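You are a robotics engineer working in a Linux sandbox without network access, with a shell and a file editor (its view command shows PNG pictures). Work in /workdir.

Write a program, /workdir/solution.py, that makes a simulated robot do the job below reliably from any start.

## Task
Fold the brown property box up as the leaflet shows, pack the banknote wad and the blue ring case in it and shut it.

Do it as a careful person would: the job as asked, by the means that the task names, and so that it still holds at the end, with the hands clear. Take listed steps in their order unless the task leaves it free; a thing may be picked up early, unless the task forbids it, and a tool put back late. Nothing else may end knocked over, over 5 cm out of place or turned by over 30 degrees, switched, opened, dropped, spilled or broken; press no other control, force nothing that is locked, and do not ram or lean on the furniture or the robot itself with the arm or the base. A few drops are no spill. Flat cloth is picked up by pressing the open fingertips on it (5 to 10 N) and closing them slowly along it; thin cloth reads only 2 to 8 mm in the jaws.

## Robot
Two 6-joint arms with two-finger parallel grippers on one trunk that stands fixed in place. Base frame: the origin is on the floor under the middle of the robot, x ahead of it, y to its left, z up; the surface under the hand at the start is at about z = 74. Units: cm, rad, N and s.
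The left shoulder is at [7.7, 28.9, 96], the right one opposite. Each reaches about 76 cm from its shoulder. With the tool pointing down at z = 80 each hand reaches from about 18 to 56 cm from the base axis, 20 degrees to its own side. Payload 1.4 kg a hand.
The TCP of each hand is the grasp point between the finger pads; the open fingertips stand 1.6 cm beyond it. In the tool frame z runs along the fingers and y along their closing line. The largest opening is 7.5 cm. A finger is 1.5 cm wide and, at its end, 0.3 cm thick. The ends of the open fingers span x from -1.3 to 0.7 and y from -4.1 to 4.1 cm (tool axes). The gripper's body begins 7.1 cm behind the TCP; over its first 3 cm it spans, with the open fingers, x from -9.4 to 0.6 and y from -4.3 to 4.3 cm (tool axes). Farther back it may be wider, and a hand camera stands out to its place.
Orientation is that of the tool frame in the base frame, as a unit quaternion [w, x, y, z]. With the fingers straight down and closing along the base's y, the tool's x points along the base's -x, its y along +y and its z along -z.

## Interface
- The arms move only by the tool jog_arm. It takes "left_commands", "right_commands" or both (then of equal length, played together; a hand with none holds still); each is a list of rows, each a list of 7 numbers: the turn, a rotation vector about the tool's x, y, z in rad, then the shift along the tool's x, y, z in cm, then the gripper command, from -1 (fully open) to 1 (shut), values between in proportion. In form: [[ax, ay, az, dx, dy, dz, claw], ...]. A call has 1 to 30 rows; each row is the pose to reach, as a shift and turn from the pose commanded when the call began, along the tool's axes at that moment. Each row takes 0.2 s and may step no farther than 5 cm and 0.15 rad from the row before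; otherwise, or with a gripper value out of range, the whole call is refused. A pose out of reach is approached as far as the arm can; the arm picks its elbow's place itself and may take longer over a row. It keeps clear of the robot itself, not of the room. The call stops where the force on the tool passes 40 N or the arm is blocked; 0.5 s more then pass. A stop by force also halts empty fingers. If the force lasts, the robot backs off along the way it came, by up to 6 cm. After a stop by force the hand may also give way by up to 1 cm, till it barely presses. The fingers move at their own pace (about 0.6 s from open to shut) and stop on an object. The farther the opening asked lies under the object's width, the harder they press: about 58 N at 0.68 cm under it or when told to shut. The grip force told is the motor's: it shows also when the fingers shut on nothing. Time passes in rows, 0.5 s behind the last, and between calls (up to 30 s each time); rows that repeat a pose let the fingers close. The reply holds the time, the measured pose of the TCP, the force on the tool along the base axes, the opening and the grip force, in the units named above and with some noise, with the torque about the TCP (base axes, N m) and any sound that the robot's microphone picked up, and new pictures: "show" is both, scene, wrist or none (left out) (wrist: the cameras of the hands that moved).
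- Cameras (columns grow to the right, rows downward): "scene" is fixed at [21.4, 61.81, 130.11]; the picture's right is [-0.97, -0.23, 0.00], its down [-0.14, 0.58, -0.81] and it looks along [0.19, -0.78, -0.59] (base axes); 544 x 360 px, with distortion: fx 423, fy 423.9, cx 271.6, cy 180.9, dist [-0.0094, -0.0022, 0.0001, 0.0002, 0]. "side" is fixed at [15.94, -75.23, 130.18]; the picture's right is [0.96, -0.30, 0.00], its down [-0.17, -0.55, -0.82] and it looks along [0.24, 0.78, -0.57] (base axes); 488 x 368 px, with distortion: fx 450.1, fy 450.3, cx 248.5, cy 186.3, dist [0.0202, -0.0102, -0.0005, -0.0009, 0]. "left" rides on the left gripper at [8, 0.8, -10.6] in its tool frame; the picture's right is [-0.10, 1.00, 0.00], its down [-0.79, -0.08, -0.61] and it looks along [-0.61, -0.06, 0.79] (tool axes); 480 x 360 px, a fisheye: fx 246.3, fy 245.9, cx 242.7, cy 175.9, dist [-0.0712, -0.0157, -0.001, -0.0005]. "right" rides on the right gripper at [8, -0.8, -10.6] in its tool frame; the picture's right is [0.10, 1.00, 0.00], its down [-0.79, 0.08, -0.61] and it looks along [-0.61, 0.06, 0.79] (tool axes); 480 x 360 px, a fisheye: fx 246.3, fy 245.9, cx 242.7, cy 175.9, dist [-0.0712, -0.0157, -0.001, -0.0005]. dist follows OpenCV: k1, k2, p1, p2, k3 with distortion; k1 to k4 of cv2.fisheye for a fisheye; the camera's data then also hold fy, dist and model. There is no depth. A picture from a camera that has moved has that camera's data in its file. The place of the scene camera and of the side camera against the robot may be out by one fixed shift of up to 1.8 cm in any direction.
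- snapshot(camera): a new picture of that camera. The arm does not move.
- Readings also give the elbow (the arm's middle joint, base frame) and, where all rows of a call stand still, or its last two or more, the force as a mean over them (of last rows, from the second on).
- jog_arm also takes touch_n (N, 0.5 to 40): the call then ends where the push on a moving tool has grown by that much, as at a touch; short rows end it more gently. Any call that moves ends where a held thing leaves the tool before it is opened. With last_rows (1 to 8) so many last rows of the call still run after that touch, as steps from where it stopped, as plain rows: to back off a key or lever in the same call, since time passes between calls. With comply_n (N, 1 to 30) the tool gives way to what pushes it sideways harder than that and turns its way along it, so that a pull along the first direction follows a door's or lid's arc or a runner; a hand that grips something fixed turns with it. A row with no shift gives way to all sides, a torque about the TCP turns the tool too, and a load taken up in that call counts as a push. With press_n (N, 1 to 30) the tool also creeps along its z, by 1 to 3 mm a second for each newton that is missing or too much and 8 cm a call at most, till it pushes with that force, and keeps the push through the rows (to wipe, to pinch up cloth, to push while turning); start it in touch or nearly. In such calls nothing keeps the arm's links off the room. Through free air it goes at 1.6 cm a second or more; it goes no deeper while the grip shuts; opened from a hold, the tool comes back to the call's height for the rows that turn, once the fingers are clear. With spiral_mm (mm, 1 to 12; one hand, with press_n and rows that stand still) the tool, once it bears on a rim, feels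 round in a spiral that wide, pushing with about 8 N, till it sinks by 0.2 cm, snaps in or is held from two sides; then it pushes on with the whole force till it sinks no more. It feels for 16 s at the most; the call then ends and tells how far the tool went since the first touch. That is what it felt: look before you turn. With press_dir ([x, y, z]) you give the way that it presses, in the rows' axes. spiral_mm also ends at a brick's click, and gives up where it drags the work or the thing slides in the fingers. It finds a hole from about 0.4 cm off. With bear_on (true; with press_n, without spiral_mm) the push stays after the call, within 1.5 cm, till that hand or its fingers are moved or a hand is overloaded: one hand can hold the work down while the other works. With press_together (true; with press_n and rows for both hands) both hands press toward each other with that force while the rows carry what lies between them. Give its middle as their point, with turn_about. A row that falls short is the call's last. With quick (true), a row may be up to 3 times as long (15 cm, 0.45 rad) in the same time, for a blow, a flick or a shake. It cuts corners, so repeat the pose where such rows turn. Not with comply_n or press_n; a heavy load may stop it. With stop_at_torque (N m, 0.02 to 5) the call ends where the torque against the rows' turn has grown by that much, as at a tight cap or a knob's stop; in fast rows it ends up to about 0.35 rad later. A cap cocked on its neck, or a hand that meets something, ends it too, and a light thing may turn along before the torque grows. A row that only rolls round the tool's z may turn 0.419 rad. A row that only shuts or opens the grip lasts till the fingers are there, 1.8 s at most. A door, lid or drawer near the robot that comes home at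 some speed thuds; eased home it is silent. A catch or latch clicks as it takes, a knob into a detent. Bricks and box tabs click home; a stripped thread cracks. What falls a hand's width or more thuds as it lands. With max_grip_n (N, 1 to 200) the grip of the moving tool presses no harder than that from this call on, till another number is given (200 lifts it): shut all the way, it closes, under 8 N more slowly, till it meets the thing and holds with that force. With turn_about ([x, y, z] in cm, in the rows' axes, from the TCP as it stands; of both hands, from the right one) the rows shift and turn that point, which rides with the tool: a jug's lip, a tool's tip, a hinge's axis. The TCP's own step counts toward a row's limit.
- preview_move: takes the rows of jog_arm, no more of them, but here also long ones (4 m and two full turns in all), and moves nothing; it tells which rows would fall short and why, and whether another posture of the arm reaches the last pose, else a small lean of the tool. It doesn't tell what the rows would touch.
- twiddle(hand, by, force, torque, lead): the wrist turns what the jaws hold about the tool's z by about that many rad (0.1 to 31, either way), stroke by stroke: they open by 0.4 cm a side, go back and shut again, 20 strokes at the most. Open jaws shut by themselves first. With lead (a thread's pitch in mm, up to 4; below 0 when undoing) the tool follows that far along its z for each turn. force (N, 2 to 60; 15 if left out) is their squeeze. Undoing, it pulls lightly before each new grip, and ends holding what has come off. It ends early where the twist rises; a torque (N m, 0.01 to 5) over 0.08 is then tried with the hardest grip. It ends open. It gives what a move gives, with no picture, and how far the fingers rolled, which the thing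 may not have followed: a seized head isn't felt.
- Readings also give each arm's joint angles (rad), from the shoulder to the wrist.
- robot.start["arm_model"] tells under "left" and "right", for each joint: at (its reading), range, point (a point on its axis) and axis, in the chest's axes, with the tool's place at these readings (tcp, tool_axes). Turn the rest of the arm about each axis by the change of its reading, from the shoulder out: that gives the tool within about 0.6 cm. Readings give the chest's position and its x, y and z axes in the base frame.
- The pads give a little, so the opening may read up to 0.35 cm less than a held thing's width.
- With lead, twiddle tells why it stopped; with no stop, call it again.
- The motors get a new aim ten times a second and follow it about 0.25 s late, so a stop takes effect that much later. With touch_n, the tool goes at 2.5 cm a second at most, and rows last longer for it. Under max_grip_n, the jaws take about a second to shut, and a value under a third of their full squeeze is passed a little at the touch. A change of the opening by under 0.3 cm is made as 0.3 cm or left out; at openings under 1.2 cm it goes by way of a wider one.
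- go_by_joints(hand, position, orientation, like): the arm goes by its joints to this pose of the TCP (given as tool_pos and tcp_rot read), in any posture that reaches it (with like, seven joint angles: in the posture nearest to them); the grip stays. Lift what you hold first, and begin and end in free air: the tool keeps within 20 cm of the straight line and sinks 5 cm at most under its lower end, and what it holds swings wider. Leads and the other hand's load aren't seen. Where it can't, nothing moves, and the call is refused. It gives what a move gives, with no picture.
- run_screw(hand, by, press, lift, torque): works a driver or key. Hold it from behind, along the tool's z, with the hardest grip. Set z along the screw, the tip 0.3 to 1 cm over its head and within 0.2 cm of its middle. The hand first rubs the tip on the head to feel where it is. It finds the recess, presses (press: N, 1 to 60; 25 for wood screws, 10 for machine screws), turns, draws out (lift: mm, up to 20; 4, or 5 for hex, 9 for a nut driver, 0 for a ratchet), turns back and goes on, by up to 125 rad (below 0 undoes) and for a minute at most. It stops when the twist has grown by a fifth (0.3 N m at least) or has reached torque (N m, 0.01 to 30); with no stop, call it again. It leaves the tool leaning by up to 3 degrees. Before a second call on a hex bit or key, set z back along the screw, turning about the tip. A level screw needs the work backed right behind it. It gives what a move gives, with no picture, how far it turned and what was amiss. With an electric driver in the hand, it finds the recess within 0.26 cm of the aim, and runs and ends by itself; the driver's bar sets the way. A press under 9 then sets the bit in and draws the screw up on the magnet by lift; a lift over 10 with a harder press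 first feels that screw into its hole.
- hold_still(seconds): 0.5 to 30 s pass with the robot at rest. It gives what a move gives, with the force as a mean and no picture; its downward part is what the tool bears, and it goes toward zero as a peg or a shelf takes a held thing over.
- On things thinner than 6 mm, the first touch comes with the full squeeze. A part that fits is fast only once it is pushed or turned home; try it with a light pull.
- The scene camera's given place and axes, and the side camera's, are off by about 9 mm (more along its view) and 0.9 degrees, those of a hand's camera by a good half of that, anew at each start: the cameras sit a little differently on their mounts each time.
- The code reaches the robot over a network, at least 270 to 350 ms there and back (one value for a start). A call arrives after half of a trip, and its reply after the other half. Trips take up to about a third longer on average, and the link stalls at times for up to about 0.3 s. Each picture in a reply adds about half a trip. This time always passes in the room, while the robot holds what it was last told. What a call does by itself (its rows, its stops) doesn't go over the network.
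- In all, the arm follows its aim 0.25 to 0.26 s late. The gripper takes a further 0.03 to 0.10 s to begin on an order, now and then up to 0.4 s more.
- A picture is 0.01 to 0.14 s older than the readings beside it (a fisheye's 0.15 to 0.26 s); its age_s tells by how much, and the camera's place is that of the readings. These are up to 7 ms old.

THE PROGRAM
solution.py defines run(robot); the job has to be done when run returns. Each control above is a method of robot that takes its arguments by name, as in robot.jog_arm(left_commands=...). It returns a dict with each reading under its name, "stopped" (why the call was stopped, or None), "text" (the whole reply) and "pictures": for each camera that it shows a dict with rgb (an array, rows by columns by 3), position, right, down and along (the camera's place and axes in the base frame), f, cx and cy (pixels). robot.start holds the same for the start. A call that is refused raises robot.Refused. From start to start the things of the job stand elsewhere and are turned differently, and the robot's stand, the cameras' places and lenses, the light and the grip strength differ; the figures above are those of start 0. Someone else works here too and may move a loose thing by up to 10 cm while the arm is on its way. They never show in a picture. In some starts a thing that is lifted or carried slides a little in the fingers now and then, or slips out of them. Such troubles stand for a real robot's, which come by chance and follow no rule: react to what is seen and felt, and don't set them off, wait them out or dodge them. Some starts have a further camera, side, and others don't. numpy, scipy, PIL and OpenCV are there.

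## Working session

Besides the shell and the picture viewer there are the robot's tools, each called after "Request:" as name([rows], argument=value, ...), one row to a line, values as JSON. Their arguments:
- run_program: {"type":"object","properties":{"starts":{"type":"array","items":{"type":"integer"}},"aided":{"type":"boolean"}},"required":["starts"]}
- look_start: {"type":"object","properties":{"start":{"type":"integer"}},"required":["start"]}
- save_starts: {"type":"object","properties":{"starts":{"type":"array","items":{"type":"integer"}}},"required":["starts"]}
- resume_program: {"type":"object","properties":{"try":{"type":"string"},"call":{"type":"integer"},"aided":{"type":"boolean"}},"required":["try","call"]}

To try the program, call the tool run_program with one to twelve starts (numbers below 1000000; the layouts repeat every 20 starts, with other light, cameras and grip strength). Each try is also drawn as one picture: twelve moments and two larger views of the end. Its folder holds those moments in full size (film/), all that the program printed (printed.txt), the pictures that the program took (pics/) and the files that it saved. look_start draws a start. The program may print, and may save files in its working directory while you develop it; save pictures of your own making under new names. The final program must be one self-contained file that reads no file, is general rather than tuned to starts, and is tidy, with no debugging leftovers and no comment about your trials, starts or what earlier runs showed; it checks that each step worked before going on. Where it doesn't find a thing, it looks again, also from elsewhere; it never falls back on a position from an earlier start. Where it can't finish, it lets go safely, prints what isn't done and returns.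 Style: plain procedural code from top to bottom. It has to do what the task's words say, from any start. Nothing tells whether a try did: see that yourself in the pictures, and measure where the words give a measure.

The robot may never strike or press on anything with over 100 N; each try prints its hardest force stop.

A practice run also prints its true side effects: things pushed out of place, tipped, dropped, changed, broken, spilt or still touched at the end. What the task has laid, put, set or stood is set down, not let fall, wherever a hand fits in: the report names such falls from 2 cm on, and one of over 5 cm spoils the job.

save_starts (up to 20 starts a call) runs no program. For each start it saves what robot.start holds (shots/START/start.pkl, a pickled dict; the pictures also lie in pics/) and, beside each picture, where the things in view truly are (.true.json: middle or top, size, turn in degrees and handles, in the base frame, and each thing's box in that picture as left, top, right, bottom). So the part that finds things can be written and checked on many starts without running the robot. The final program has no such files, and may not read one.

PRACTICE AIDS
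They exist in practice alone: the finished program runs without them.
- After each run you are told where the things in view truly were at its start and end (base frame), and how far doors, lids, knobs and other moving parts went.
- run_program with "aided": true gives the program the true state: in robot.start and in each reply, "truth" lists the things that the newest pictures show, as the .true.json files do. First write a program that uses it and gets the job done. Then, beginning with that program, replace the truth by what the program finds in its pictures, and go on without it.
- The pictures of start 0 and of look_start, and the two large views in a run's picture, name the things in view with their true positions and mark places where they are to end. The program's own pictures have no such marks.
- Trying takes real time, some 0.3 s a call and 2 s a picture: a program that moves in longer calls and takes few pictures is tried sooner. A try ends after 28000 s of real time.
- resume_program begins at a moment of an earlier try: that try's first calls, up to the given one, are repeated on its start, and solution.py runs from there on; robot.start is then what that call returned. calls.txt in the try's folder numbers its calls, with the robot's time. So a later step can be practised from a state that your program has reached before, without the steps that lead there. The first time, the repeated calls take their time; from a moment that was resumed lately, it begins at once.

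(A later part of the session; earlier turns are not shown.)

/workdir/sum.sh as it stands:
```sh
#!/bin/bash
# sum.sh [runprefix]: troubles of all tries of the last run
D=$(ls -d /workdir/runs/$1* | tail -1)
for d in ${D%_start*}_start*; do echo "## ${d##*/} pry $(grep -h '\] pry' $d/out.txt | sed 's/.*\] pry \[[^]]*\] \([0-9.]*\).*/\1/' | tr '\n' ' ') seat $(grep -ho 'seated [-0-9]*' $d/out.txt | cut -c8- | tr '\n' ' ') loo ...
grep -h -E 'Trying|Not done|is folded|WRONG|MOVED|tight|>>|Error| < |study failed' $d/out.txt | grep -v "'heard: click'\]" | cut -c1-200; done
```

Request:
run_program(starts=[700,702,703,706,707,709,710,711,713,715,716,732], aided=true)

```text
start 700: the program ran to its end; ended at 1015 s after 470 calls; force stops 0; side effects: none; picture: runs/085_start700/film.png
truly, at the start (base frame, cm): brown property box middle [30.4, -4.3, 74.1], turned -96.0 degrees; banknote wad middle [39.2, 22.2, 74.9], turned 134.0 degrees; brown property box inside top [30.8, -4.4, 74.2], turned -96.0 degrees; blue ring case middle [37.3, -38.3, 75.2], turned 83.0 degrees; brown property box left outer wall middle [31.6, 6.7, 74.1], turned to -0.0 degrees (shut 90.0, open 0.0); brown property box left wall top middle [31.9, 9.4, 74.1], turned to -0.0 degrees (shut 90.0, open 0.0); brown property box left inner wall middle [32.2, 12.0, 74.1], turned to -0.0 degrees (shut 90.0, open 0.0); brown property box left back ear middle [38.7, 5.2, 74.1], turned to 0.0 degrees (shut 90.0, open 0.0); brown property box left front ear middle [24.4, 6.8, 74.1], turned to -0.0 degrees (shut 90.0, open 0.0); brown property box back wall middle [37.7, -5.2, 74.1], turned to -0.0 degrees (shut 90.0, open 0.0); brown property box front wall middle [23.1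, -3.5, 74.1], turned to 0.0 degrees (shut 90.0, open 0.0); brown property box left lid wing middle [46.1, 3.5, 74.1], turned to 0.0 degrees (shut 90.0, open 0.0); brown property box right wall top middle [28.8, -18.1, 74.1], turned to -0.0 degrees (shut 90.0, open 0.0); brown property box right outer wall middle [29.1, -15.4, 74.1], turned to -0.0 degrees (shut 90.0, open 0.0); brown property box right inner wall middle [28.5, -20.7, 74.1], turned to -0.0 degrees (shut 90.0, open 0.0); brown property box right front ear middle [22.1, -13.9, 74.1], turned to -0.0 degrees (shut 90.0, open 0.0)
truly, at the end (base frame, cm): brown property box left wall top middle [39.5, 12.2, 79.1], turned to 92.3 degrees (shut 90.0, open 0.0); brown property box left outer wall middle [39.5, 12.4, 76.6], turned to 89.5 degrees (shut 90.0, open 0.0); brown property box left lid wing middle [39.6, 11.2, 77.1], turned to 103.3 degrees (shut 90.0, open 0.0); brown property box front wall middle [35.8, 3.3, 76.6], turned to 89.2 degrees (shut 90.0, open 0.0); brown property box lid middle [40.6, 3.9, 78.9], turned to 91.2 degrees (shut 90.0, open 0.0); brown property box tuck flap middle [36.0, 3.3, 76.5], turned to 88.3 degrees (shut 90.0, open 0.0); brown property box right wall top middle [41.7, -4.4, 79.1], turned to 90.5 degrees (shut 90.0, open 0.0); brown property box right outer wall middle [41.7, -4.6, 76.6], turned to 89.5 degrees (shut 90.0, open 0.0); brown property box right inner wall middle [41.6, -4.1, 76.7], turned to 88.6 degrees (shut 90.0, open 0.0)
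truly, parts that move: brown property box left outer wall turns from 90 (shut) to 0 (open) degrees: -0 at the start, -0 to 90.6 on the way, 89.5 at the end; brown property box left wall top turns from 90 (shut) to 0 (open) degrees: -0 at the start, -0 to 103.3 on the way, 92.3 at the end; brown property box left inner wall turns from 90 (shut) to 0 (open) degrees: -0 at the start, -0 to 107.7 on the way, 86.8 at the end; brown property box left back ear turns from 90 (shut) to 0 (open) degrees: 0 at the start, -23.3 to 171.8 on the way, 89.4 at the end; brown property box left front ear turns from 90 (shut) to 0 (open) degrees: -0 at the start, -0 to 170.1 on the way, 89.4 at the end; brown property box back wall turns from 90 (shut) to 0 (open) degrees: -0 at the start, -0 to 151.6 on the way, 91.3 at the end; brown property box front wall turns from 90 (shut) to 0 (open) degrees: 0 at the start, 0 to 89.6 on the way, 89.2 at the end; brown property box left lid wing turns from 90 (shut) to 0 (open) degrees: 0 at the start, -26.6 to 172 on the way, 103.3 at the end

start 702: the program ran to its end; ended at 1093 s after 509 calls; force stops 1, the hardest at 40 N; side effects: none; picture: runs/085_start702/film.png
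truly, at the start (base frame, cm): brown property box middle [42.1, -11.2, 74.1], turned -115.0 degrees; banknote wad middle [58.1, 13.2, 74.9], turned 170.0 degrees; brown property box inside top [42.5, -11.4, 74.2], turned -115.0 degrees; blue ring case middle [55.9, -44.2, 75.2], turned 71.0 degrees; brown property box right front ear middle [31.2, -17.7, 74.1], turned to -0.0 degrees (shut 90.0, open 0.0); brown property box right wall top middle [36.3, -23.8, 74.1], turned to -0.0 degrees (shut 90.0, open 0.0); brown property box right inner wall middle [35.2, -26.2, 74.1], turned to -0.0 degrees (shut 90.0, open 0.0); brown property box right outer wall middle [37.5, -21.3, 74.1], turned to -0.0 degrees (shut 90.0, open 0.0); brown property box front wall middle [35.5, -8.1, 74.1], turned to 0.0 degrees (shut 90.0, open 0.0); brown property box right back ear middle [44.3, -23.7, 74.1], turned to 0.0 degrees (shut 90.0, open 0.0); brown property box back wall middle [48.8, -14.3, 74.1], turned to -0.0 degrees (shut 90.0, open 0.0); brown property box left front ear middle [39.9, 1.3, 74.1], turned to -0.0 degrees (shut 90.0, open 0.0); brown property box right lid wing middle [51.5, -26.1, 74.1], turned to 0.0 degrees (shut 90.0, open 0.0); brown property box left outer wall middle [46.8, -1.1, 74.1], turned to -0.0 degrees (shut 90.0, open 0.0); brown property box lid middle [55.4, -17.3, 74.1], turned to -0.0 degrees (shut 90.0, open 0.0); brown property box left wall top middle [47.9, 1.4, 74.1], turned to -0.0 degrees (shut 90.0, open 0.0)
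truly, at the end (base frame, cm): brown property box left wall top middle [38.5, 12.6, 79.1], turned to 94.2 degrees (shut 90.0, open 0.0); brown property box left outer wall middle [38.5, 12.8, 76.6], turned to 89.5 degrees (shut 90.0, open 0.0); brown property box left inner wall middle [38.6, 12.3, 76.6], turned to 85.0 degrees (shut 90.0, open 0.0); brown property box left lid wing middle [38.7, 11.6, 77.1], turned to 103.3 degrees (shut 90.0, open 0.0); brown property box lid middle [40.6, 4.5, 78.9], turned to 91.2 degrees (shut 90.0, open 0.0); brown property box front wall middle [35.8, 3.3, 76.6], turned to 89.2 degrees (shut 90.0, open 0.0); brown property box tuck flap middle [36.0, 3.3, 76.5], turned to 88.3 degrees (shut 90.0, open 0.0); brown property box right wall top middle [42.6, -3.7, 79.1], turned to 87.7 degrees (shut 90.0, open 0.0); brown property box right outer wall middle [42.6, -3.9, 76.6], turned to 89.5 degrees (shut 90.0, open 0.0); brown property box right inner wall middle [42.5, -3.4, 76.7], turned to 91.5 degrees (shut 90.0, open 0.0)
truly, parts that move: brown property box right front ear turns from 90 (shut) to 0 (open) degrees: -0 at the start, -0 to 166.6 on the way, 89.4 at the end; brown property box right wall top turns from 90 (shut) to 0 (open) degrees: -0 at the start, -0.4 to 89.8 on the way, 87.7 at the end; brown property box right inner wall turns from 90 (shut) to 0 (open) degrees: -0 at the start, -0 to 112.6 on the way, 91.5 at the end; brown property box right outer wall turns from 90 (shut) to 0 (open) degrees: -0 at the start, -0.1 to 90.6 on the way, 89.5 at the end; brown property box front wall turns from 90 (shut) to 0 (open) degrees: 0 at the start, 0 to 89.8 on the way, 89.2 at the end; brown property box right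 back ear turns from 90 (shut) to 0 (open) degrees: 0 at the start, -22 to 170.4 on the way, 89.4 at the end; brown property box back wall turns from 90 (shut) to 0 (open) degrees: -0 at the start, -0 to 151.1 on the way, 91.3 at the end; brown property box left front ear turns from 90 (shut) to 0 (open) degrees: -0 at the start, -0 to 170.3 on the way, 89.4 at the end

start 703: the program ran to its end; ended at 1030 s after 481 calls; force stops 0; side effects: none; picture: runs/085_start703/film.png
truly, at the start (base frame, cm): brown property box middle [27.3, -19.1, 74.1], turned -101.0 degrees; banknote wad middle [36.7, 18.0, 74.9], turned 76.0 degrees; brown property box inside top [27.7, -19.1, 74.2], turned -101.0 degrees; blue ring case middle [39.6, -41.8, 75.2], turned 79.0 degrees; brown property box right back ear middle [32.3, -30.7, 74.1], turned to 0.0 degrees (shut 90.0, open 0.0); brown property box right lid wing middle [39.9, -31.4, 74.1], turned to 0.0 degrees (shut 90.0, open 0.0); brown property box right inner wall middle [24.1, -35.2, 74.1], turned to -0.0 degrees (shut 90.0, open 0.0); brown property box right wall top middle [24.6, -32.6, 74.1], turned to -0.0 degrees (shut 90.0, open 0.0); brown property box right outer wall middle [25.2, -29.9, 74.1], turned to -0.0 degrees (shut 90.0, open 0.0); brown property box back wall middle [34.6, -20.5, 74.1], turned to -0.0 degrees (shut 90.0, open 0.0); brown property box lid middle [41.6, -21.9, 74.1], turned to -0.0 degrees (shut 90.0, open 0.0); brown property box right front ear middle [18.2, -27.9, 74.1], turned to -0.0 degrees (shut 90.0, open 0.0); brown property box tuck flap middle [48.4, -23.3, 74.1], turned to -0.0 degrees (shut 90.0, open 0.0); brown property box front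 wall middle [20.2, -17.6, 74.1], turned to 0.0 degrees (shut 90.0, open 0.0); brown property box left lid wing middle [43.7, -12.6, 74.1], turned to 0.0 degrees (shut 90.0, open 0.0); brown property box left back ear middle [36.4, -10.3, 74.1], turned to 0.0 degrees (shut 90.0, open 0.0)
truly, at the end (base frame, cm): brown property box left wall top middle [39.8, 12.3, 79.1], turned to 93.1 degrees (shut 90.0, open 0.0); brown property box left outer wall middle [39.7, 12.6, 76.6], turned to 89.5 degrees (shut 90.0, open 0.0); brown property box left lid wing middle [39.9, 11.3, 77.1], turned to 103.3 degrees (shut 90.0, open 0.0); brown property box lid middle [41.6, 4.2, 78.9], turned to 91.2 degrees (shut 90.0, open 0.0); brown property box front wall middle [36.9, 3.1, 76.6], turned to 89.2 degrees (shut 90.0, open 0.0); brown property box tuck flap middle [37.1, 3.1, 76.5], turned to 88.2 degrees (shut 90.0, open 0.0); brown property box right wall top middle [43.5, -4.0, 79.1], turned to 88.6 degrees (shut 90.0, open 0.0); brown property box right outer wall middle [43.5, -4.2, 76.6], turned to 89.5 degrees (shut 90.0, open 0.0); brown property box back wall middle [46.3, 5.2, 76.6], turned to 91.3 degrees (shut 90.0, open 0.0); brown property box right inner wall middle [43.4, -3.7, 76.7], turned to 90.5 degrees (shut 90.0, open 0.0); property box leaflet middle [65.5, -8.6, 87.3], turned -98.0 degrees
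truly, parts that move: brown property box right back ear turns from 90 (shut) to 0 (open) degrees: 0 at the start, -23.1 to 169.7 on the way, 89.4 at the end; brown property box right lid wing turns from 90 (shut) to 0 (open) degrees: 0 at the start, -0.4 to 172 on the way, 103.3 at the end; brown property box right inner wall turns from 90 (shut) to 0 (open) degrees: -0 at the start, -0 to 105.7 on the way, 90.5 at the end; brown property box right wall top turns from 90 (shut) to 0 (open) degrees: -0 at the start, -0.3 to 91.4 on the way, 88.6 at the end; brown property box right outer wall turns from 90 (shut) to 0 (open) degrees: -0 at the start, -0.4 to 90.6 on the way, 89.5 at the end; brown property box back wall turns from 90 (shut) to 0 (open) degrees: -0 at the start, -0 to 151.5 on the way, 91.3 at the end; brown property box lid turns from 90 (shut) to 0 (open) degrees: -0 at the start, -3.9 to 91.3 on the way, 91.2 at the end; brown property box right front ear turns from 90 (shut) to 0 (open) degrees: -0 at the start, -0 to 171.1 on the way, 89.4 at the end

start 706: the program ran to its end; ended at 1039 s after 474 calls; force stops 0; side effects: none; picture: runs/085_start706/film.png
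truly, at the start (base frame, cm): brown property box middle [31.5, -1.3, 74.1], turned -116.0 degrees; banknote wad middle [45.6, 31.3, 74.9], turned -92.0 degrees; brown property box inside top [31.8, -1.5, 74.2], turned -116.0 degrees; blue ring case middle [44.6, -25.8, 75.2], turned 112.0 degrees; brown property box right back ear middle [33.3, -13.8, 74.1], turned to 0.0 degrees (shut 90.0, open 0.0); brown property box right outer wall middle [26.6, -11.3, 74.1], turned to -0.0 degrees (shut 90.0, open 0.0); brown property box right wall top middle [25.4, -13.7, 74.1], turned to -0.0 degrees (shut 90.0, open 0.0); brown property box back wall middle [38.1, -4.6, 74.1], turned to -0.0 degrees (shut 90.0, open 0.0); brown property box right inner wall middle [24.2, -16.1, 74.1], turned to -0.0 degrees (shut 90.0, open 0.0); brown property box right lid wing middle [40.5, -16.4, 74.1], turned to 0.0 degrees (shut 90.0, open 0.0); brown property box right front ear middle [20.4, -7.5, 74.1], turned to -0.0 degrees (shut 90.0, open 0.0); brown property box lid middle [44.6, -7.7, 74.1], turned to -0.0 degrees (shut 90.0, open 0.0); brown property box front wall middle [24.9, 1.9, 74.1], turned to 0.0 degrees (shut 90.0, open 0.0); brown property box left back ear middle [42.5, 4.9, 74.1], turned to 0.0 degrees (shut 90.0, open 0.0); brown property box tuck flap middle [50.8, -10.8, 74.1], turned to -0.0 degrees (shut 90.0, open 0.0); brown property box left outer wall middle [36.4, 8.7, 74.1], turned to -0.0 degrees (shut 90.0, open 0.0)
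truly, at the end (base frame, cm): brown property box left wall top middle [39.3, 12.8, 79.1], turned to 95.2 degrees (shut 90.0, open 0.0); brown property box left outer wall middle [39.2, 13.0, 76.6], turned to 89.5 degrees (shut 90.0, open 0.0); brown property box left inner wall middle [39.4, 12.5, 76.6], turned to 84.0 degrees (shut 90.0, open 0.0); brown property box left lid wing middle [39.5, 11.8, 77.1], turned to 103.3 degrees (shut 90.0, open 0.0); brown property box lid middle [41.3, 4.6, 78.9], turned to 91.2 degrees (shut 90.0, open 0.0); brown property box front wall middle [36.5, 3.5, 76.6], turned to 89.2 degrees (shut 90.0, open 0.0); brown property box tuck flap middle [36.7, 3.5, 76.5], turned to 88.2 degrees (shut 90.0, open 0.0); brown property box right wall top middle [43.3, -3.5, 79.1], turned to 91.4 degrees (shut 90.0, open 0.0); brown property box right outer wall middle [43.3, -3.7, 76.6], turned to 89.5 degrees (shut 90.0, open 0.0); brown property box back wall middle [45.9, 5.8, 76.6], turned to 91.3 degrees (shut 90.0, open 0.0); brown property box right inner wall middle [43.2, -3.2, 76.7], turned to 87.8 degrees (shut 90.0, open 0.0); brown property box right lid wing middle [43.0, -2.5, 77.1], turned to 103.3 degrees (shut 90.0, open 0.0)
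truly, parts that move: brown property box right back ear turns from 90 (shut) to 0 (open) degrees: 0 at the start, -23 to 168.8 on the way, 89.4 at the end; brown property box right outer wall turns from 90 (shut) to 0 (open) degrees: -0 at the start, -0 to 90.6 on the way, 89.5 at the end; brown property box right wall top turns from 90 (shut) to 0 (open) degrees: -0 at the start, -0.3 to 93.6 on the way, 91.4 at the end; brown property box back wall turns from 90 (shut) to 0 (open) degrees: -0 at the start, -0 to 151.5 on the way, 91.3 at the end; brown property box right inner wall turns from 90 (shut) to 0 (open) degrees: -0 at the start, -0 to 109.8 on the way, 87.8 at the end; brown property box right lid wing turns from 90 (shut) to 0 (open) degrees: 0 at the start, 0 to 172 on the way, 103.3 at the end; brown property box right front ear turns from 90 (shut) to 0 (open) degrees: -0 at the start, -0 to 168.7 on the way, 89.4 at the end; brown property box lid turns from 90 (shut) to 0 (open) degrees: -0 at the start, -2.1 to 91.3 on the way, 91.2 at the end

start 707: the program ran to its end; ended at 1053 s after 484 calls; force stops 0; side effects: none; picture: runs/085_start707/film.png
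truly, at the start (base frame, cm): brown property box middle [49.2, 9.6, 74.1], turned -112.0 degrees; banknote wad middle [53.9, 34.6, 74.9], turned 147.0 degrees; brown property box inside top [49.6, 9.4, 74.2], turned -112.0 degrees; blue ring case middle [56.7, -23.6, 75.2], turned 117.0 degrees; brown property box left front ear middle [46.6, 22.0, 74.1], turned to -0.0 degrees (shut 90.0, open 0.0)
truly, at the end (base frame, cm): brown property box left wall top middle [39.7, 12.6, 79.1], turned to 91.9 degrees (shut 90.0, open 0.0); brown property box left outer wall middle [39.7, 12.8, 76.6], turned to 89.5 degrees (shut 90.0, open 0.0); brown property box left inner wall middle [39.8, 12.3, 76.7], turned to 87.2 degrees (shut 90.0, open 0.0); brown property box left lid wing middle [39.9, 11.5, 77.1], turned to 103.3 degrees (shut 90.0, open 0.0); brown property box lid middle [41.7, 4.4, 78.9], turned to 91.5 degrees (shut 90.0, open 0.0); brown property box front wall middle [36.9, 3.3, 76.6], turned to 89.3 degrees (shut 90.0, open 0.0); brown property box tuck flap middle [37.1, 3.3, 76.5], turned to 88.0 degrees (shut 90.0, open 0.0); brown property box right wall top middle [43.6, -3.7, 79.1], turned to 88.4 degrees (shut 90.0, open 0.0); brown property box right outer wall middle [43.7, -4.0, 76.6], turned to 89.5 degrees (shut 90.0, open 0.0); brown property box right inner wall middle [43.6, -3.5, 76.7], turned to 90.8 degrees (shut 90.0, open 0.0); brown property box right lid wing middle [43.4, -2.7, 77.1], turned to 103.3 degrees (shut 90.0, open 0.0)
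truly, parts that move: brown property box left front ear turns from 90 (shut) to 0 (open) degrees: -0 at the start, -0 to 165.8 on the way, 89.4 at the end; brown property box front wall turns from 90 (shut) to 0 (open) degrees: 0 at the start, 0 to 89.5 on the way, 89.3 at the end; brown property box right inner wall turns from 90 (shut) to 0 (open) degrees: -0 at the start, -0 to 104.8 on the way, 90.8 at the end; brown property box right front ear turns from 90 (shut) to 0 (open) degrees: -0 at the start, -0 to 171.2 on the way, 89.4 at the end; brown property box right wall top turns from 90 (shut) to 0 (open) degrees: -0 at the start, -0.3 to 91.3 on the way, 88.4 at the end; brown property box left outer wall turns from 90 (shut) to 0 (open) degrees: -0 at the start, -0 to 90.6 on the way, 89.5 at the end; brown property box left wall top turns from 90 (shut) to 0 (open) degrees: -0 at the start, -0 to 103 on the way, 91.9 at the end; brown property box right outer wall turns from 90 (shut) to 0 (open) degrees: -0 at the start, -0.1 to 90.6 on the way, 89.5 at the end

start 709: the program ran to its end; ended at 990 s after 459 calls; force stops 0; side effects: none; picture: runs/085_start709/film.png
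truly, at the start (base frame, cm): brown property box middle [38.4, 13.7, 74.1], turned -89.0 degrees; banknote wad middle [43.9, 34.0, 75.0], turned -23.0 degrees; brown property box inside top [38.8, 13.7, 74.2], turned -89.0 degrees; blue ring case middle [50.2, -18.7, 75.2], turned 117.0 degrees; brown property box left outer wall middle [38.2, 24.8, 74.1], turned to 0.1 degrees (shut 90.0, open 0.0); brown property box left front ear middle [31.0, 23.9, 74.1], turned to -0.0 degrees (shut 90.0, open 0.0); brown property box left wall top middle [38.1, 27.5, 74.1], turned to -0.2 degrees (shut 90.0, open 0.0); brown property box left inner wall middle [38.0, 30.2, 74.1], turned to -0.1 degrees (shut 90.0, open 0.0); brown property box front wall middle [31.1, 13.5, 74.1], turned to -0.0 degrees (shut 90.0, open 0.0); brown property box left back ear middle [45.4, 24.3, 74.1], turned to 0.0 degrees (shut 90.0, open 0.0); brown property box back wall middle [45.8, 13.9, 74.1], turned to 0.0 degrees (shut 90.0, open 0.0); brown property box left lid wing middle [52.9, 23.6, 74.1], turned to 0.0 degrees (shut 90.0, open 0.0); brown property box right front ear middle [31.5, 3.1, 74.1], turned to -0.0 degrees (shut 90.0, open 0.0); brown property box lid middle [53.0, 14.0, 74.1], turned to -0.0 degrees (shut 90.0, open 0.0); brown property box right outer wall middle [38.7, 2.6, 74.1], turned to -0.0 degrees (shut 90.0, open 0.0); brown property box right back ear middle [45.9, 3.5, 74.1], turned to -0.0 degrees (shut 90.0, open 0.0)
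truly, at the end (base frame, cm): brown property box left wall top middle [39.1, 12.1, 79.1], turned to 87.8 degrees (shut 90.0, open 0.0); brown property box left outer wall middle [39.0, 12.3, 76.6], turned to 89.5 degrees (shut 90.0, open 0.0); brown property box left inner wall middle [39.1, 11.8, 76.7], turned to 91.4 degrees (shut 90.0, open 0.0); brown property box left lid wing middle [39.3, 11.1, 77.1], turned to 103.3 degrees (shut 90.0, open 0.0); brown property box lid middle [41.2, 4.0, 78.9], turned to 91.5 degrees (shut 90.0, open 0.0); brown property box front wall middle [36.4, 2.8, 76.6], turned to 89.4 degrees (shut 90.0, open 0.0); brown property box tuck flap middle [36.6, 2.8, 76.5], turned to 88.0 degrees (shut 90.0, open 0.0); brown property box right wall top middle [43.2, -4.1, 79.1], turned to 94.6 degrees (shut 90.0, open 0.0); brown property box right outer wall middle [43.3, -4.4, 76.6], turned to 89.5 degrees (shut 90.0, open 0.0); brown property box right inner wall middle [43.1, -3.9, 76.6], turned to 84.5 degrees (shut 90.0, open 0.0)
truly, parts that move: brown property box left outer wall turns from 90 (shut) to 0 (open) degrees: 0.1 at the start, -0 to 90.6 on the way, 89.5 at the end; brown property box left front ear turns from 90 (shut) to 0 (open) degrees: -0 at the start, -0 to 171 on the way, 89.4 at the end; brown property box left wall top turns from 90 (shut) to 0 (open) degrees: -0.2 at the start, -0.2 to 103.4 on the way, 87.8 at the end; brown property box left inner wall turns from 90 (shut) to 0 (open) degrees: -0.1 at the start, -0.1 to 105.7 on the way, 91.4 at the end; brown property box front wall turns from 90 (shut) to 0 (open) degrees: -0 at the start, -0.2 to 89.5 on the way, 89.4 at the end; brown property box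 left back ear turns from 90 (shut) to 0 (open) degrees: 0 at the start, -22.6 to 169.8 on the way, 89.5 at the end; brown property box back wall turns from 90 (shut) to 0 (open) degrees: 0 at the start, 0 to 151.4 on the way, 91 at the end; brown property box left lid wing turns from 90 (shut) to 0 (open) degrees: 0 at the start, -26.3 to 172 on the way, 103.3 at the end

start 710: the program ran to its end; ended at 1049 s after 490 calls; force stops 0; side effects: none; picture: runs/085_start710/film.png
truly, at the start (base frame, cm): brown property box middle [40.6, -7.8, 74.1], turned -108.0 degrees; banknote wad middle [50.8, 20.9, 74.9], turned 100.0 degrees; brown property box inside top [41.0, -7.9, 74.2], turned -108.0 degrees; blue ring case middle [49.7, -38.1, 75.2], turned 87.0 degrees; brown property box right front ear middle [30.5, -15.4, 74.1], turned to -0.0 degrees (shut 90.0, open 0.0); brown property box left front ear middle [37.0, 4.3, 74.1], turned to -0.0 degrees (shut 90.0, open 0.0); brown property box right outer wall middle [37.1, -18.3, 74.1], turned to -0.0 degrees (shut 90.0, open 0.0); brown property box right wall top middle [36.3, -20.9, 74.1], turned to -0.0 degrees (shut 90.0, open 0.0); brown property box front wall middle [33.7, -5.5, 74.1], turned to 0.0 degrees (shut 90.0, open 0.0); brown property box right inner wall middle [35.4, -23.5, 74.1], turned to -0.0 degrees (shut 90.0, open 0.0); brown property box left outer wall middle [44.1, 2.7, 74.1], turned to -0.0 degrees (shut 90.0, open 0.0); brown property box left wall top middle [44.9, 5.3, 74.1], turned to -0.0 degrees (shut 90.0, open 0.0); brown property box right back ear middle [44.1, -19.9, 74.1], turned to 0.0 degrees (shut 90.0, open 0.0); brown property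 box left inner wall middle [45.8, 7.9, 74.1], turned to -0.0 degrees (shut 90.0, open 0.0); brown property box back wall middle [47.6, -10.1, 74.1], turned to -0.0 degrees (shut 90.0, open 0.0); brown property box left back ear middle [50.7, -0.2, 74.1], turned to 0.0 degrees (shut 90.0, open 0.0)
truly, at the end (base frame, cm): brown property box left wall top middle [39.0, 11.7, 79.1], turned to 92.3 degrees (shut 90.0, open 0.0); brown property box left outer wall middle [39.0, 12.0, 76.6], turned to 89.5 degrees (shut 90.0, open 0.0); brown property box left lid wing middle [39.3, 10.7, 77.1], turned to 103.3 degrees (shut 90.0, open 0.0); brown property box lid middle [41.1, 3.6, 78.9], turned to 91.5 degrees (shut 90.0, open 0.0); brown property box front wall middle [36.3, 2.4, 76.6], turned to 89.4 degrees (shut 90.0, open 0.0); brown property box right wall top middle [43.0, -4.5, 79.1], turned to 91.8 degrees (shut 90.0, open 0.0); brown property box right outer wall middle [43.1, -4.8, 76.6], turned to 89.5 degrees (shut 90.0, open 0.0); brown property box back wall middle [45.7, 4.8, 76.6], turned to 91.0 degrees (shut 90.0, open 0.0); brown property box right inner wall middle [43.0, -4.3, 76.7], turned to 87.4 degrees (shut 90.0, open 0.0)
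truly, parts that move: brown property box right front ear turns from 90 (shut) to 0 (open) degrees: -0 at the start, -0 to 169.6 on the way, 89.4 at the end; brown property box left front ear turns from 90 (shut) to 0 (open) degrees: -0 at the start, -0 to 169.9 on the way, 89.4 at the end; brown property box right outer wall turns from 90 (shut) to 0 (open) degrees: -0 at the start, -0.1 to 90.6 on the way, 89.5 at the end; brown property box right wall top turns from 90 (shut) to 0 (open) degrees: -0 at the start, -0.3 to 94.1 on the way, 91.8 at the end; brown property box front wall turns from 90 (shut) to 0 (open) degrees: 0 at the start, 0 to 89.5 on the way, 89.4 at the end; brown property box right inner wall turns from 90 (shut) to 0 (open) degrees: -0 at the start, -0 to 108 on the way, 87.4 at the end; brown property box left outer wall turns from 90 (shut) to 0 (open) degrees: -0 at the start, -0 to 90.6 on the way, 89.5 at the end; brown property box left wall top turns from 90 (shut) to 0 (open) degrees: -0 at the start, -0 to 103.3 on the way, 92.3 at the end

start 711: the program ran to its end; ended at 1025 s after 462 calls; force stops 0; side effects: none; picture: runs/085_start711/film.png
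truly, at the start (base frame, cm): brown property box middle [37.8, -10.2, 74.1], turned -91.0 degrees; banknote wad middle [52.8, 23.2, 74.9], turned -58.0 degrees; brown property box inside top [38.2, -10.2, 74.2], turned -91.0 degrees; blue ring case middle [45.7, -34.1, 75.2], turned 108.0 degrees; brown property box right inner wall middle [37.4, -26.7, 74.1], turned to -0.0 degrees (shut 90.0, open 0.0); brown property box right wall top middle [37.5, -24.0, 74.1], turned to -0.0 degrees (shut 90.0, open 0.0); brown property box right front ear middle [30.4, -20.5, 74.1], turned to -0.0 degrees (shut 90.0, open 0.0); brown property box right outer wall middle [37.6, -21.3, 74.1], turned to -0.0 degrees (shut 90.0, open 0.0); brown property box right back ear middle [44.7, -20.8, 74.1], turned to 0.0 degrees (shut 90.0, open 0.0); brown property box left inner wall middle [38.2, 6.3, 74.1], turned to -0.0 degrees (shut 90.0, open 0.0)
truly, at the end (base frame, cm): brown property box left wall top middle [40.3, 12.4, 79.1], turned to 92.5 degrees (shut 90.0, open 0.0); brown property box left outer wall middle [40.2, 12.6, 76.6], turned to 89.5 degrees (shut 90.0, open 0.0); brown property box left inner wall middle [40.3, 12.1, 76.7], turned to 86.7 degrees (shut 90.0, open 0.0); brown property box left lid wing middle [40.4, 11.4, 77.1], turned to 103.3 degrees (shut 90.0, open 0.0); brown property box lid middle [42.1, 4.2, 78.9], turned to 91.2 degrees (shut 90.0, open 0.0); brown property box front wall middle [37.3, 3.2, 76.6], turned to 89.2 degrees (shut 90.0, open 0.0); brown property box tuck flap middle [37.5, 3.2, 76.5], turned to 88.3 degrees (shut 90.0, open 0.0); brown property box right wall top middle [43.9, -4.0, 79.1], turned to 93.0 degrees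 (shut 90.0, open 0.0); brown property box right outer wall middle [43.9, -4.2, 76.6], turned to 89.5 degrees (shut 90.0, open 0.0); brown property box right inner wall middle [43.8, -3.7, 76.6], turned to 86.1 degrees (shut 90.0, open 0.0)
truly, parts that move: brown property box right inner wall turns from 90 (shut) to 0 (open) degrees: -0 at the start, -0 to 108.2 on the way, 86.1 at the end; brown property box right wall top turns from 90 (shut) to 0 (open) degrees: -0 at the start, -0.3 to 95.6 on the way, 93 at the end; brown property box right front ear turns from 90 (shut) to 0 (open) degrees: -0 at the start, -0 to 171.9 on the way, 89.4 at the end; brown property box right outer wall turns from 90 (shut) to 0 (open) degrees: -0 at the start, -0 to 90.6 on the way, 89.5 at the end; brown property box right back ear turns from 90 (shut) to 0 (open) degrees: 0 at the start, -22.7 to 170.3 on the way, 89.4 at the end; brown property box left inner wall turns from 90 (shut) to 0 (open) degrees: -0 at the start, -0 to 108.7 on the way, 86.7 at the end; brown property box front wall turns from 90 (shut) to 0 (open) degrees: 0 at the start, 0 to 89.5 on the way, 89.2 at the end; brown property box back wall turns from 90 (shut) to 0 (open) degrees: -0 at the start, -0 to 151.3 on the way, 91.3 at the end

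start 713: the program ran to its end; ended at 999 s after 471 calls; force stops 0; side effects: none; picture: runs/085_start713/film.png
truly, at the start (base frame, cm): brown property box middle [31.1, -2.1, 74.1], turned -105.0 degrees; banknote wad middle [44.8, 27.8, 74.9], turned 92.0 degrees; brown property box inside top [31.5, -2.2, 74.2], turned -105.0 degrees; blue ring case middle [43.9, -28.7, 75.2], turned 85.0 degrees; brown property box right outer wall middle [28.3, -12.8, 74.1], turned to -0.0 degrees (shut 90.0, open 0.0); brown property box right wall top middle [27.6, -15.5, 74.1], turned to -0.0 degrees (shut 90.0, open 0.0); brown property box right back ear middle [35.4, -14.0, 74.1], turned to 0.0 degrees (shut 90.0, open 0.0); brown property box right inner wall middle [26.9, -18.0, 74.1], turned to -0.0 degrees (shut 90.0, open 0.0); brown property box right front ear middle [21.5, -10.3, 74.1], turned to -0.0 degrees (shut 90.0, open 0.0); brown property box back wall middle [38.2, -3.9, 74.1], turned to -0.0 degrees (shut 90.0, open 0.0); brown property box right lid wing middle [42.9, -15.1, 74.1], turned to 0.0 degrees (shut 90.0, open 0.0); brown property box front wall middle [24.0, -0.2, 74.1], turned to 0.0 degrees (shut 90.0, open 0.0); brown property box lid middle [45.2, -5.8, 74.1], turned to -0.0 degrees (shut 90.0, open 0.0); brown property box left back ear middle [40.7, 6.2, 74.1], turned to 0.0 degrees (shut 90.0, open 0.0); brown property box left outer wall middle [33.9, 8.7, 74.1], turned to -0.0 degrees (shut 90.0, open 0.0); brown property box tuck flap middle [51.9, -7.5, 74.1], turned to -0.0 degrees (shut 90.0, open 0.0)
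truly, at the end (base frame, cm): brown property box left wall top middle [39.8, 12.3, 79.1], turned to 91.5 degrees (shut 90.0, open 0.0); brown property box left outer wall middle [39.7, 12.5, 76.6], turned to 89.5 degrees (shut 90.0, open 0.0); brown property box left inner wall middle [39.8, 12.0, 76.7], turned to 87.7 degrees (shut 90.0, open 0.0); brown property box left lid wing middle [40.0, 11.2, 77.1], turned to 103.3 degrees (shut 90.0, open 0.0); brown property box lid middle [41.7, 4.1, 78.9], turned to 91.2 degrees (shut 90.0, open 0.0); brown property box front wall middle [36.9, 3.0, 76.6], turned to 89.2 degrees (shut 90.0, open 0.0); brown property box tuck flap middle [37.1, 3.0, 76.5], turned to 88.3 degrees (shut 90.0, open 0.0); brown property box right wall top middle [43.6, -4.0, 79.1], turned to 91.1 degrees (shut 90.0, open 0.0); brown property box back wall middle [46.4, 5.2, 76.6], turned to 91.3 degrees (shut 90.0, open 0.0); brown property box right outer wall middle [43.7, -4.3, 76.6], turned to 89.5 degrees (shut 90.0, open 0.0); brown property box right inner wall middle [43.6, -3.8, 76.7], turned to 88.1 degrees (shut 90.0, open 0.0)
truly, parts that move: brown property box right outer wall turns from 90 (shut) to 0 (open) degrees: -0 at the start, -0 to 90.7 on the way, 89.5 at the end; brown property box right wall top turns from 90 (shut) to 0 (open) degrees: -0 at the start, -0.3 to 93.7 on the way, 91.1 at the end; brown property box right back ear turns from 90 (shut) to 0 (open) degrees: 0 at the start, -22.8 to 172 on the way, 89.4 at the end; brown property box right inner wall turns from 90 (shut) to 0 (open) degrees: -0 at the start, -0 to 109.4 on the way, 88.1 at the end; brown property box right front ear turns from 90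 (shut) to 0 (open) degrees: -0 at the start, -0 to 166.8 on the way, 89.4 at the end; brown property box back wall turns from 90 (shut) to 0 (open) degrees: -0 at the start, -0 to 151.7 on the way, 91.3 at the end; brown property box right lid wing turns from 90 (shut) to 0 (open) degrees: 0 at the start, -0.5 to 172 on the way, 103.3 at the end; brown property box front wall turns from 90 (shut) to 0 (open) degrees: 0 at the start, 0 to 89.5 on the way, 89.2 at the end

start 715: the program ran to its end; ended at 1053 s after 481 calls; force stops 0; side effects: none; picture: runs/085_start715/film.png
truly, at the start (base frame, cm): brown property box middle [31.6, -12.9, 74.1], turned -61.0 degrees; banknote wad middle [37.9, 12.3, 74.9], turned 8.0 degrees; brown property box inside top [31.9, -12.7, 74.2], turned -61.0 degrees; blue ring case middle [36.9, -39.9, 75.2], turned 98.0 degrees; brown property box left wall top middle [25.0, -0.8, 74.1], turned to -0.0 degrees (shut 90.0, open 0.0); brown property box left outer wall middle [26.3, -3.2, 74.1], turned to -0.0 degrees (shut 90.0, open 0.0); brown property box left inner wall middle [23.7, 1.6, 74.1], turned to -0.0 degrees (shut 90.0, open 0.0); brown property box left back ear middle [32.9, -0.3, 74.1], turned to 0.0 degrees (shut 90.0, open 0.0); brown property box left front ear middle [20.3, -7.2, 74.1], turned to -0.0 degrees (shut 90.0, open 0.0); brown property box left lid wing middle [39.9, 2.5, 74.1], turned to 0.0 degrees (shut 90.0, open 0.0); brown property box back wall middle [38.1, -9.4, 74.1], turned to -0.0 degrees (shut 90.0, open 0.0); brown property box front wall middle [25.2, -16.4, 74.1], turned to 0.0 degrees (shut 90.0, open 0.0); brown property box lid middle [44.4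, -5.9, 74.1], turned to -0.0 degrees (shut 90.0, open 0.0); brown property box right front ear middle [30.3, -25.5, 74.1], turned to -0.0 degrees (shut 90.0, open 0.0); brown property box right inner wall middle [39.5, -27.4, 74.1], turned to -0.0 degrees (shut 90.0, open 0.0); brown property box right wall top middle [38.2, -25.1, 74.1], turned to -0.0 degrees (shut 90.0, open 0.0)
truly, at the end (base frame, cm): brown property box left wall top middle [39.1, 12.6, 79.1], turned to 88.3 degrees (shut 90.0, open 0.0); brown property box left outer wall middle [39.1, 12.8, 76.6], turned to 89.5 degrees (shut 90.0, open 0.0); brown property box left inner wall middle [39.2, 12.3, 76.7], turned to 90.9 degrees (shut 90.0, open 0.0); brown property box left lid wing middle [39.3, 11.6, 77.1], turned to 103.3 degrees (shut 90.0, open 0.0); brown property box lid middle [41.1, 4.5, 78.9], turned to 91.5 degrees (shut 90.0, open 0.0); brown property box front wall middle [36.3, 3.3, 76.6], turned to 89.3 degrees (shut 90.0, open 0.0); brown property box tuck flap middle [36.5, 3.4, 76.5], turned to 88.0 degrees (shut 90.0, open 0.0); brown property box right wall top middle [43.0, -3.7, 79.1], turned to 92.5 degrees (shut 90.0, open 0.0); brown property box right outer wall middle [43.1, -3.9, 76.6], turned to 89.5 degrees (shut 90.0, open 0.0); brown property box back wall middle [45.7, 5.6, 76.6], turned to 91.0 degrees (shut 90.0, open 0.0); brown property box right inner wall middle [42.9, -3.4, 76.6], turned to 86.7 degrees (shut 90.0, open 0.0); property box leaflet middle [66.3, -16.0, 87.3], turned -81.0 degrees
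truly, parts that move: brown property box left wall top turns from 90 (shut) to 0 (open) degrees: -0 at the start, -0 to 103.3 on the way, 88.3 at the end; brown property box left outer wall turns from 90 (shut) to 0 (open) degrees: -0 at the start, -0 to 90.6 on the way, 89.5 at the end; brown property box left inner wall turns from 90 (shut) to 0 (open) degrees: -0 at the start, -0 to 108 on the way, 90.9 at the end; brown property box left back ear turns from 90 (shut) to 0 (open) degrees: 0 at the start, -21.5 to 170.8 on the way, 89.4 at the end; brown property box left front ear turns from 90 (shut) to 0 (open) degrees: -0 at the start, -0 to 170.2 on the way, 89.4 at the end; brown property box left lid wing turns from 90 (shut) to 0 (open) degrees: 0 at the start, -26.4 to 172 on the way, 103.3 at the end; brown property box back wall turns from 90 (shut) to 0 (open) degrees: -0 at the start, -0 to 150.8 on the way, 91 at the end; brown property box front wall turns from 90 (shut) to 0 (open) degrees: 0 at the start, 0 to 89.5 on the way, 89.3 at the end

start 716: the program ran to its end; ended at 1046 s after 492 calls; force stops 0; side effects: none; picture: runs/085_start716/film.png
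truly, at the start (base frame, cm): brown property box middle [49.6, -8.9, 74.1], turned -58.0 degrees; banknote wad middle [58.0, 23.6, 74.9], turned 155.0 degrees; brown property box inside top [50.0, -8.7, 74.2], turned -58.0 degrees; blue ring case middle [58.9, -32.4, 75.2], turned 85.0 degrees
truly, at the end (base frame, cm): brown property box left wall top middle [39.4, 11.5, 79.1], turned to 89.4 degrees (shut 90.0, open 0.0); brown property box left outer wall middle [39.4, 11.7, 76.6], turned to 89.5 degrees (shut 90.0, open 0.0); brown property box left inner wall middle [39.5, 11.2, 76.7], turned to 89.8 degrees (shut 90.0, open 0.0); brown property box left lid wing middle [39.6, 10.4, 77.1], turned to 103.3 degrees (shut 90.0, open 0.0); brown property box lid middle [41.4, 3.3, 78.9], turned to 91.2 degrees (shut 90.0, open 0.0); brown property box front wall middle [36.6, 2.2, 76.6], turned to 89.2 degrees (shut 90.0, open 0.0); brown property box tuck flap middle [36.8, 2.2, 76.5], turned to 88.3 degrees (shut 90.0, open 0.0); brown property box right wall top middle [43.3, -4.8, 79.1], turned to 88.8 degrees (shut 90.0, open 0.0); brown property box right outer wall middle [43.4, -5.1, 76.6], turned to 89.5 degrees (shut 90.0, open 0.0); brown property box right inner wall middle [43.2, -4.6, 76.7], turned to 90.4 degrees (shut 90.0, open 0.0)
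truly, parts that move: brown property box front wall turns from 90 (shut) to 0 (open) degrees: 0 at the start, 0 to 89.5 on the way, 89.2 at the end; brown property box left front ear turns from 90 (shut) to 0 (open) degrees: -0 at the start, -0 to 165.5 on the way, 89.4 at the end; brown property box left inner wall turns from 90 (shut) to 0 (open) degrees: -0 at the start, -0 to 103.8 on the way, 89.8 at the end; brown property box right front ear turns from 90 (shut) to 0 (open) degrees: -0 at the start, -0 to 167.1 on the way, 89.4 at the end; brown property box left wall top turns from 90 (shut) to 0 (open) degrees: -0 at the start, -0 to 103.3 on the way, 89.4 at the end; brown property box left outer wall turns from 90 (shut) to 0 (open) degrees: -0 at the start, -0 to 90.5 on the way, 89.5 at the end; brown property box left back ear turns from 90 (shut) to 0 (open) degrees: 0 at the start, -20.8 to 172 on the way, 89.5 at the end; brown property box right outer wall turns from 90 (shut) to 0 (open) degrees: -0 at the start, -0.1 to 90.6 on the way, 89.5 at the end

start 732: the program ran to its end; ended at 1094 s after 497 calls; force stops 0; side effects: none; picture: runs/085_start732/film.png
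truly, at the start (base frame, cm): brown property box middle [27.4, 13.1, 74.1], turned -84.0 degrees; banknote wad middle [36.2, 35.5, 74.9], turned 19.0 degrees; brown property box inside top [27.8, 13.1, 74.2], turned -84.0 degrees; blue ring case middle [40.3, -24.3, 75.2], turned 68.0 degrees; brown property box right inner wall middle [29.2, -3.3, 74.1], turned to -0.0 degrees (shut 90.0, open 0.0); brown property box right wall top middle [28.9, -0.6, 74.1], turned to -0.0 degrees (shut 90.0, open 0.0); brown property box left back ear middle [33.5, 24.2, 74.1], turned to 0.0 degrees (shut 90.0, open 0.0); brown property box right outer wall middle [28.6, 2.1, 74.1], turned to -0.0 degrees (shut 90.0, open 0.0); brown property box left inner wall middle [25.7, 29.5, 74.1], turned to -0.0 degrees (shut 90.0, open 0.0); brown property box left wall top middle [26.0, 26.9, 74.1], turned to -0.0 degrees (shut 90.0, open 0.0); brown property box left outer wall middle [26.2, 24.1, 74.1], turned to -0.0 degrees (shut 90.0, open 0.0); brown property box right front ear middle [21.4, 2.0, 74.1], turned to -0.0 degrees (shut 90.0, open 0.0); brown property box left lid wing middle [41.1, 24.2, 74.1], turned to 0.0 degrees (shut 90.0, open 0.0); brown property box right back ear middle [35.7, 3.5, 74.1], turned to 0.0 degrees (shut 90.0, open 0.0); brown property box left front ear middle [19.2, 22.7, 74.1], turned to -0.0 degrees (shut 90.0, open 0.0); brown property box back wall middle [34.8, 13.9, 74.1], turned to -0.0 degrees (shut 90.0, open 0.0)
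truly, at the end (base frame, cm): brown property box left wall top middle [39.3, 12.3, 79.1], turned to 91.6 degrees (shut 90.0, open 0.0); brown property box left outer wall middle [39.2, 12.5, 76.6], turned to 89.5 degrees (shut 90.0, open 0.0); brown property box left lid wing middle [39.4, 11.3, 77.1], turned to 103.3 degrees (shut 90.0, open 0.0); brown property box lid middle [41.2, 4.2, 78.9], turned to 91.2 degrees (shut 90.0, open 0.0); brown property box front wall middle [36.4, 3.1, 76.6], turned to 89.2 degrees (shut 90.0, open 0.0); brown property box tuck flap middle [36.6, 3.1, 76.5], turned to 88.3 degrees (shut 90.0, open 0.0); brown property box right wall top middle [43.1, -4.0, 79.1], turned to 92.7 degrees (shut 90.0, open 0.0); brown property box right outer wall middle [43.1, -4.2, 76.6], turned to 89.5 degrees (shut 90.0, open 0.0); brown property box right inner wall middle [43.0, -3.7, 76.6], turned to 86.4 degrees (shut 90.0, open 0.0)
truly, parts that move: brown property box right inner wall turns from 90 (shut) to 0 (open) degrees: -0 at the start, -0 to 107.3 on the way, 86.4 at the end; brown property box right wall top turns from 90 (shut) to 0 (open) degrees: -0 at the start, -0.3 to 95 on the way, 92.7 at the end; brown property box left back ear turns from 90 (shut) to 0 (open) degrees: 0 at the start, -23.4 to 170.1 on the way, 89.4 at the end; brown property box right outer wall turns from 90 (shut) to 0 (open) degrees: -0 at the start, -0.1 to 90.6 on the way, 89.5 at the end; brown property box left inner wall turns from 90 (shut) to 0 (open) degrees: -0 at the start, -0 to 108 on the way, 87.5 at the end; brown property box left wall top turns from 90 (shut) to 0 (open) degrees: -0 at the start, -0 to 103.4 on the way, 91.6 at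 the end; brown property box left outer wall turns from 90 (shut) to 0 (open) degrees: -0 at the start, -0 to 90.6 on the way, 89.5 at the end; brown property box right front ear turns from 90 (shut) to 0 (open) degrees: -0 at the start, -0 to 168.3 on the way, 89.4 at the end
```

```bash
cd /workdir && ./sum.sh | sed 's/; the commanded pose.*//' | uniq | cut -c1-190 | head -80
```

```text
## 085_start700 pry 22 37  seat -14 0  looks 27 minq 0.87
[304] >> ['stopped in row 1 (right hand): the held thing left the tool
The box is folded, packed and shut.
## 085_start702 pry 27 18  seat -14 -14  looks 29 minq 0.84
Trying to roll the right wall in: the fingers missed the right flap.
[313] seat_tab:1792 < roll_side:1809
[341] >> ['stopped in row 1 (left hand): the force on the tool passed its limit at 40 N (the readings are from after the stop)
The box is folded, packed and shut.
## 085_start703 pry 18 27  seat -7 -14  looks 28 minq 0.81
The box is folded, packed and shut.
## 085_start706 pry 37  seat -14 -14  looks 26 minq 0.85
The box is folded, packed and shut.
## 085_start707 pry 22 27  seat -14 0  looks 27 minq 0.86
The box is folded, packed and shut.
## 085_start709 pry 37  seat -14 0  looks 26 minq 0.86
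The box is folded, packed and shut.
## 085_start710 pry 27 27  seat -14 0  looks 27 minq 0.87
The box is folded, packed and shut.
## 085_start711 pry 37  seat -14 0  looks 27 minq 0.71
The box is folded, packed and shut.
## 085_start713 pry 37  seat -14 0  looks 26 minq 0.79
The box is folded, packed and shut.
## 085_start715 pry 22 32  seat -14 -7  looks 28 minq 0.86
The box is folded, packed and shut.
## 085_start716 pry 22 22  seat -14 0  looks 27 minq 0.88
The box is folded, packed and shut.
## 085_start732 pry 22 32  seat -14 0  looks 28 minq 0.82
The box is folded, packed and shut.
```

```bash
cd /workdir && ./final.py && wc -l solution.py && diff solution.py old/solution_084.py && echo same; grep -n -i -E "debug|dbg|truth|trial|inject|open\(|imwrite|pickle" solution.py | head
```

```text
unused [] twice set()
block_shape undefined set() unused {'angles'}
lines 2024 long []
2024 solution.py
same
949:        trials = [np.r_[state[:i], a, state[i + 1:]] for a in np.unique(angles)]
950:        scores = [rewards(views, BOX, trial)[0] - (((trial - guess) / doubt) ** 2).sum() for trial in trials]
951:        state = trials[np.argmax(scores)]
```

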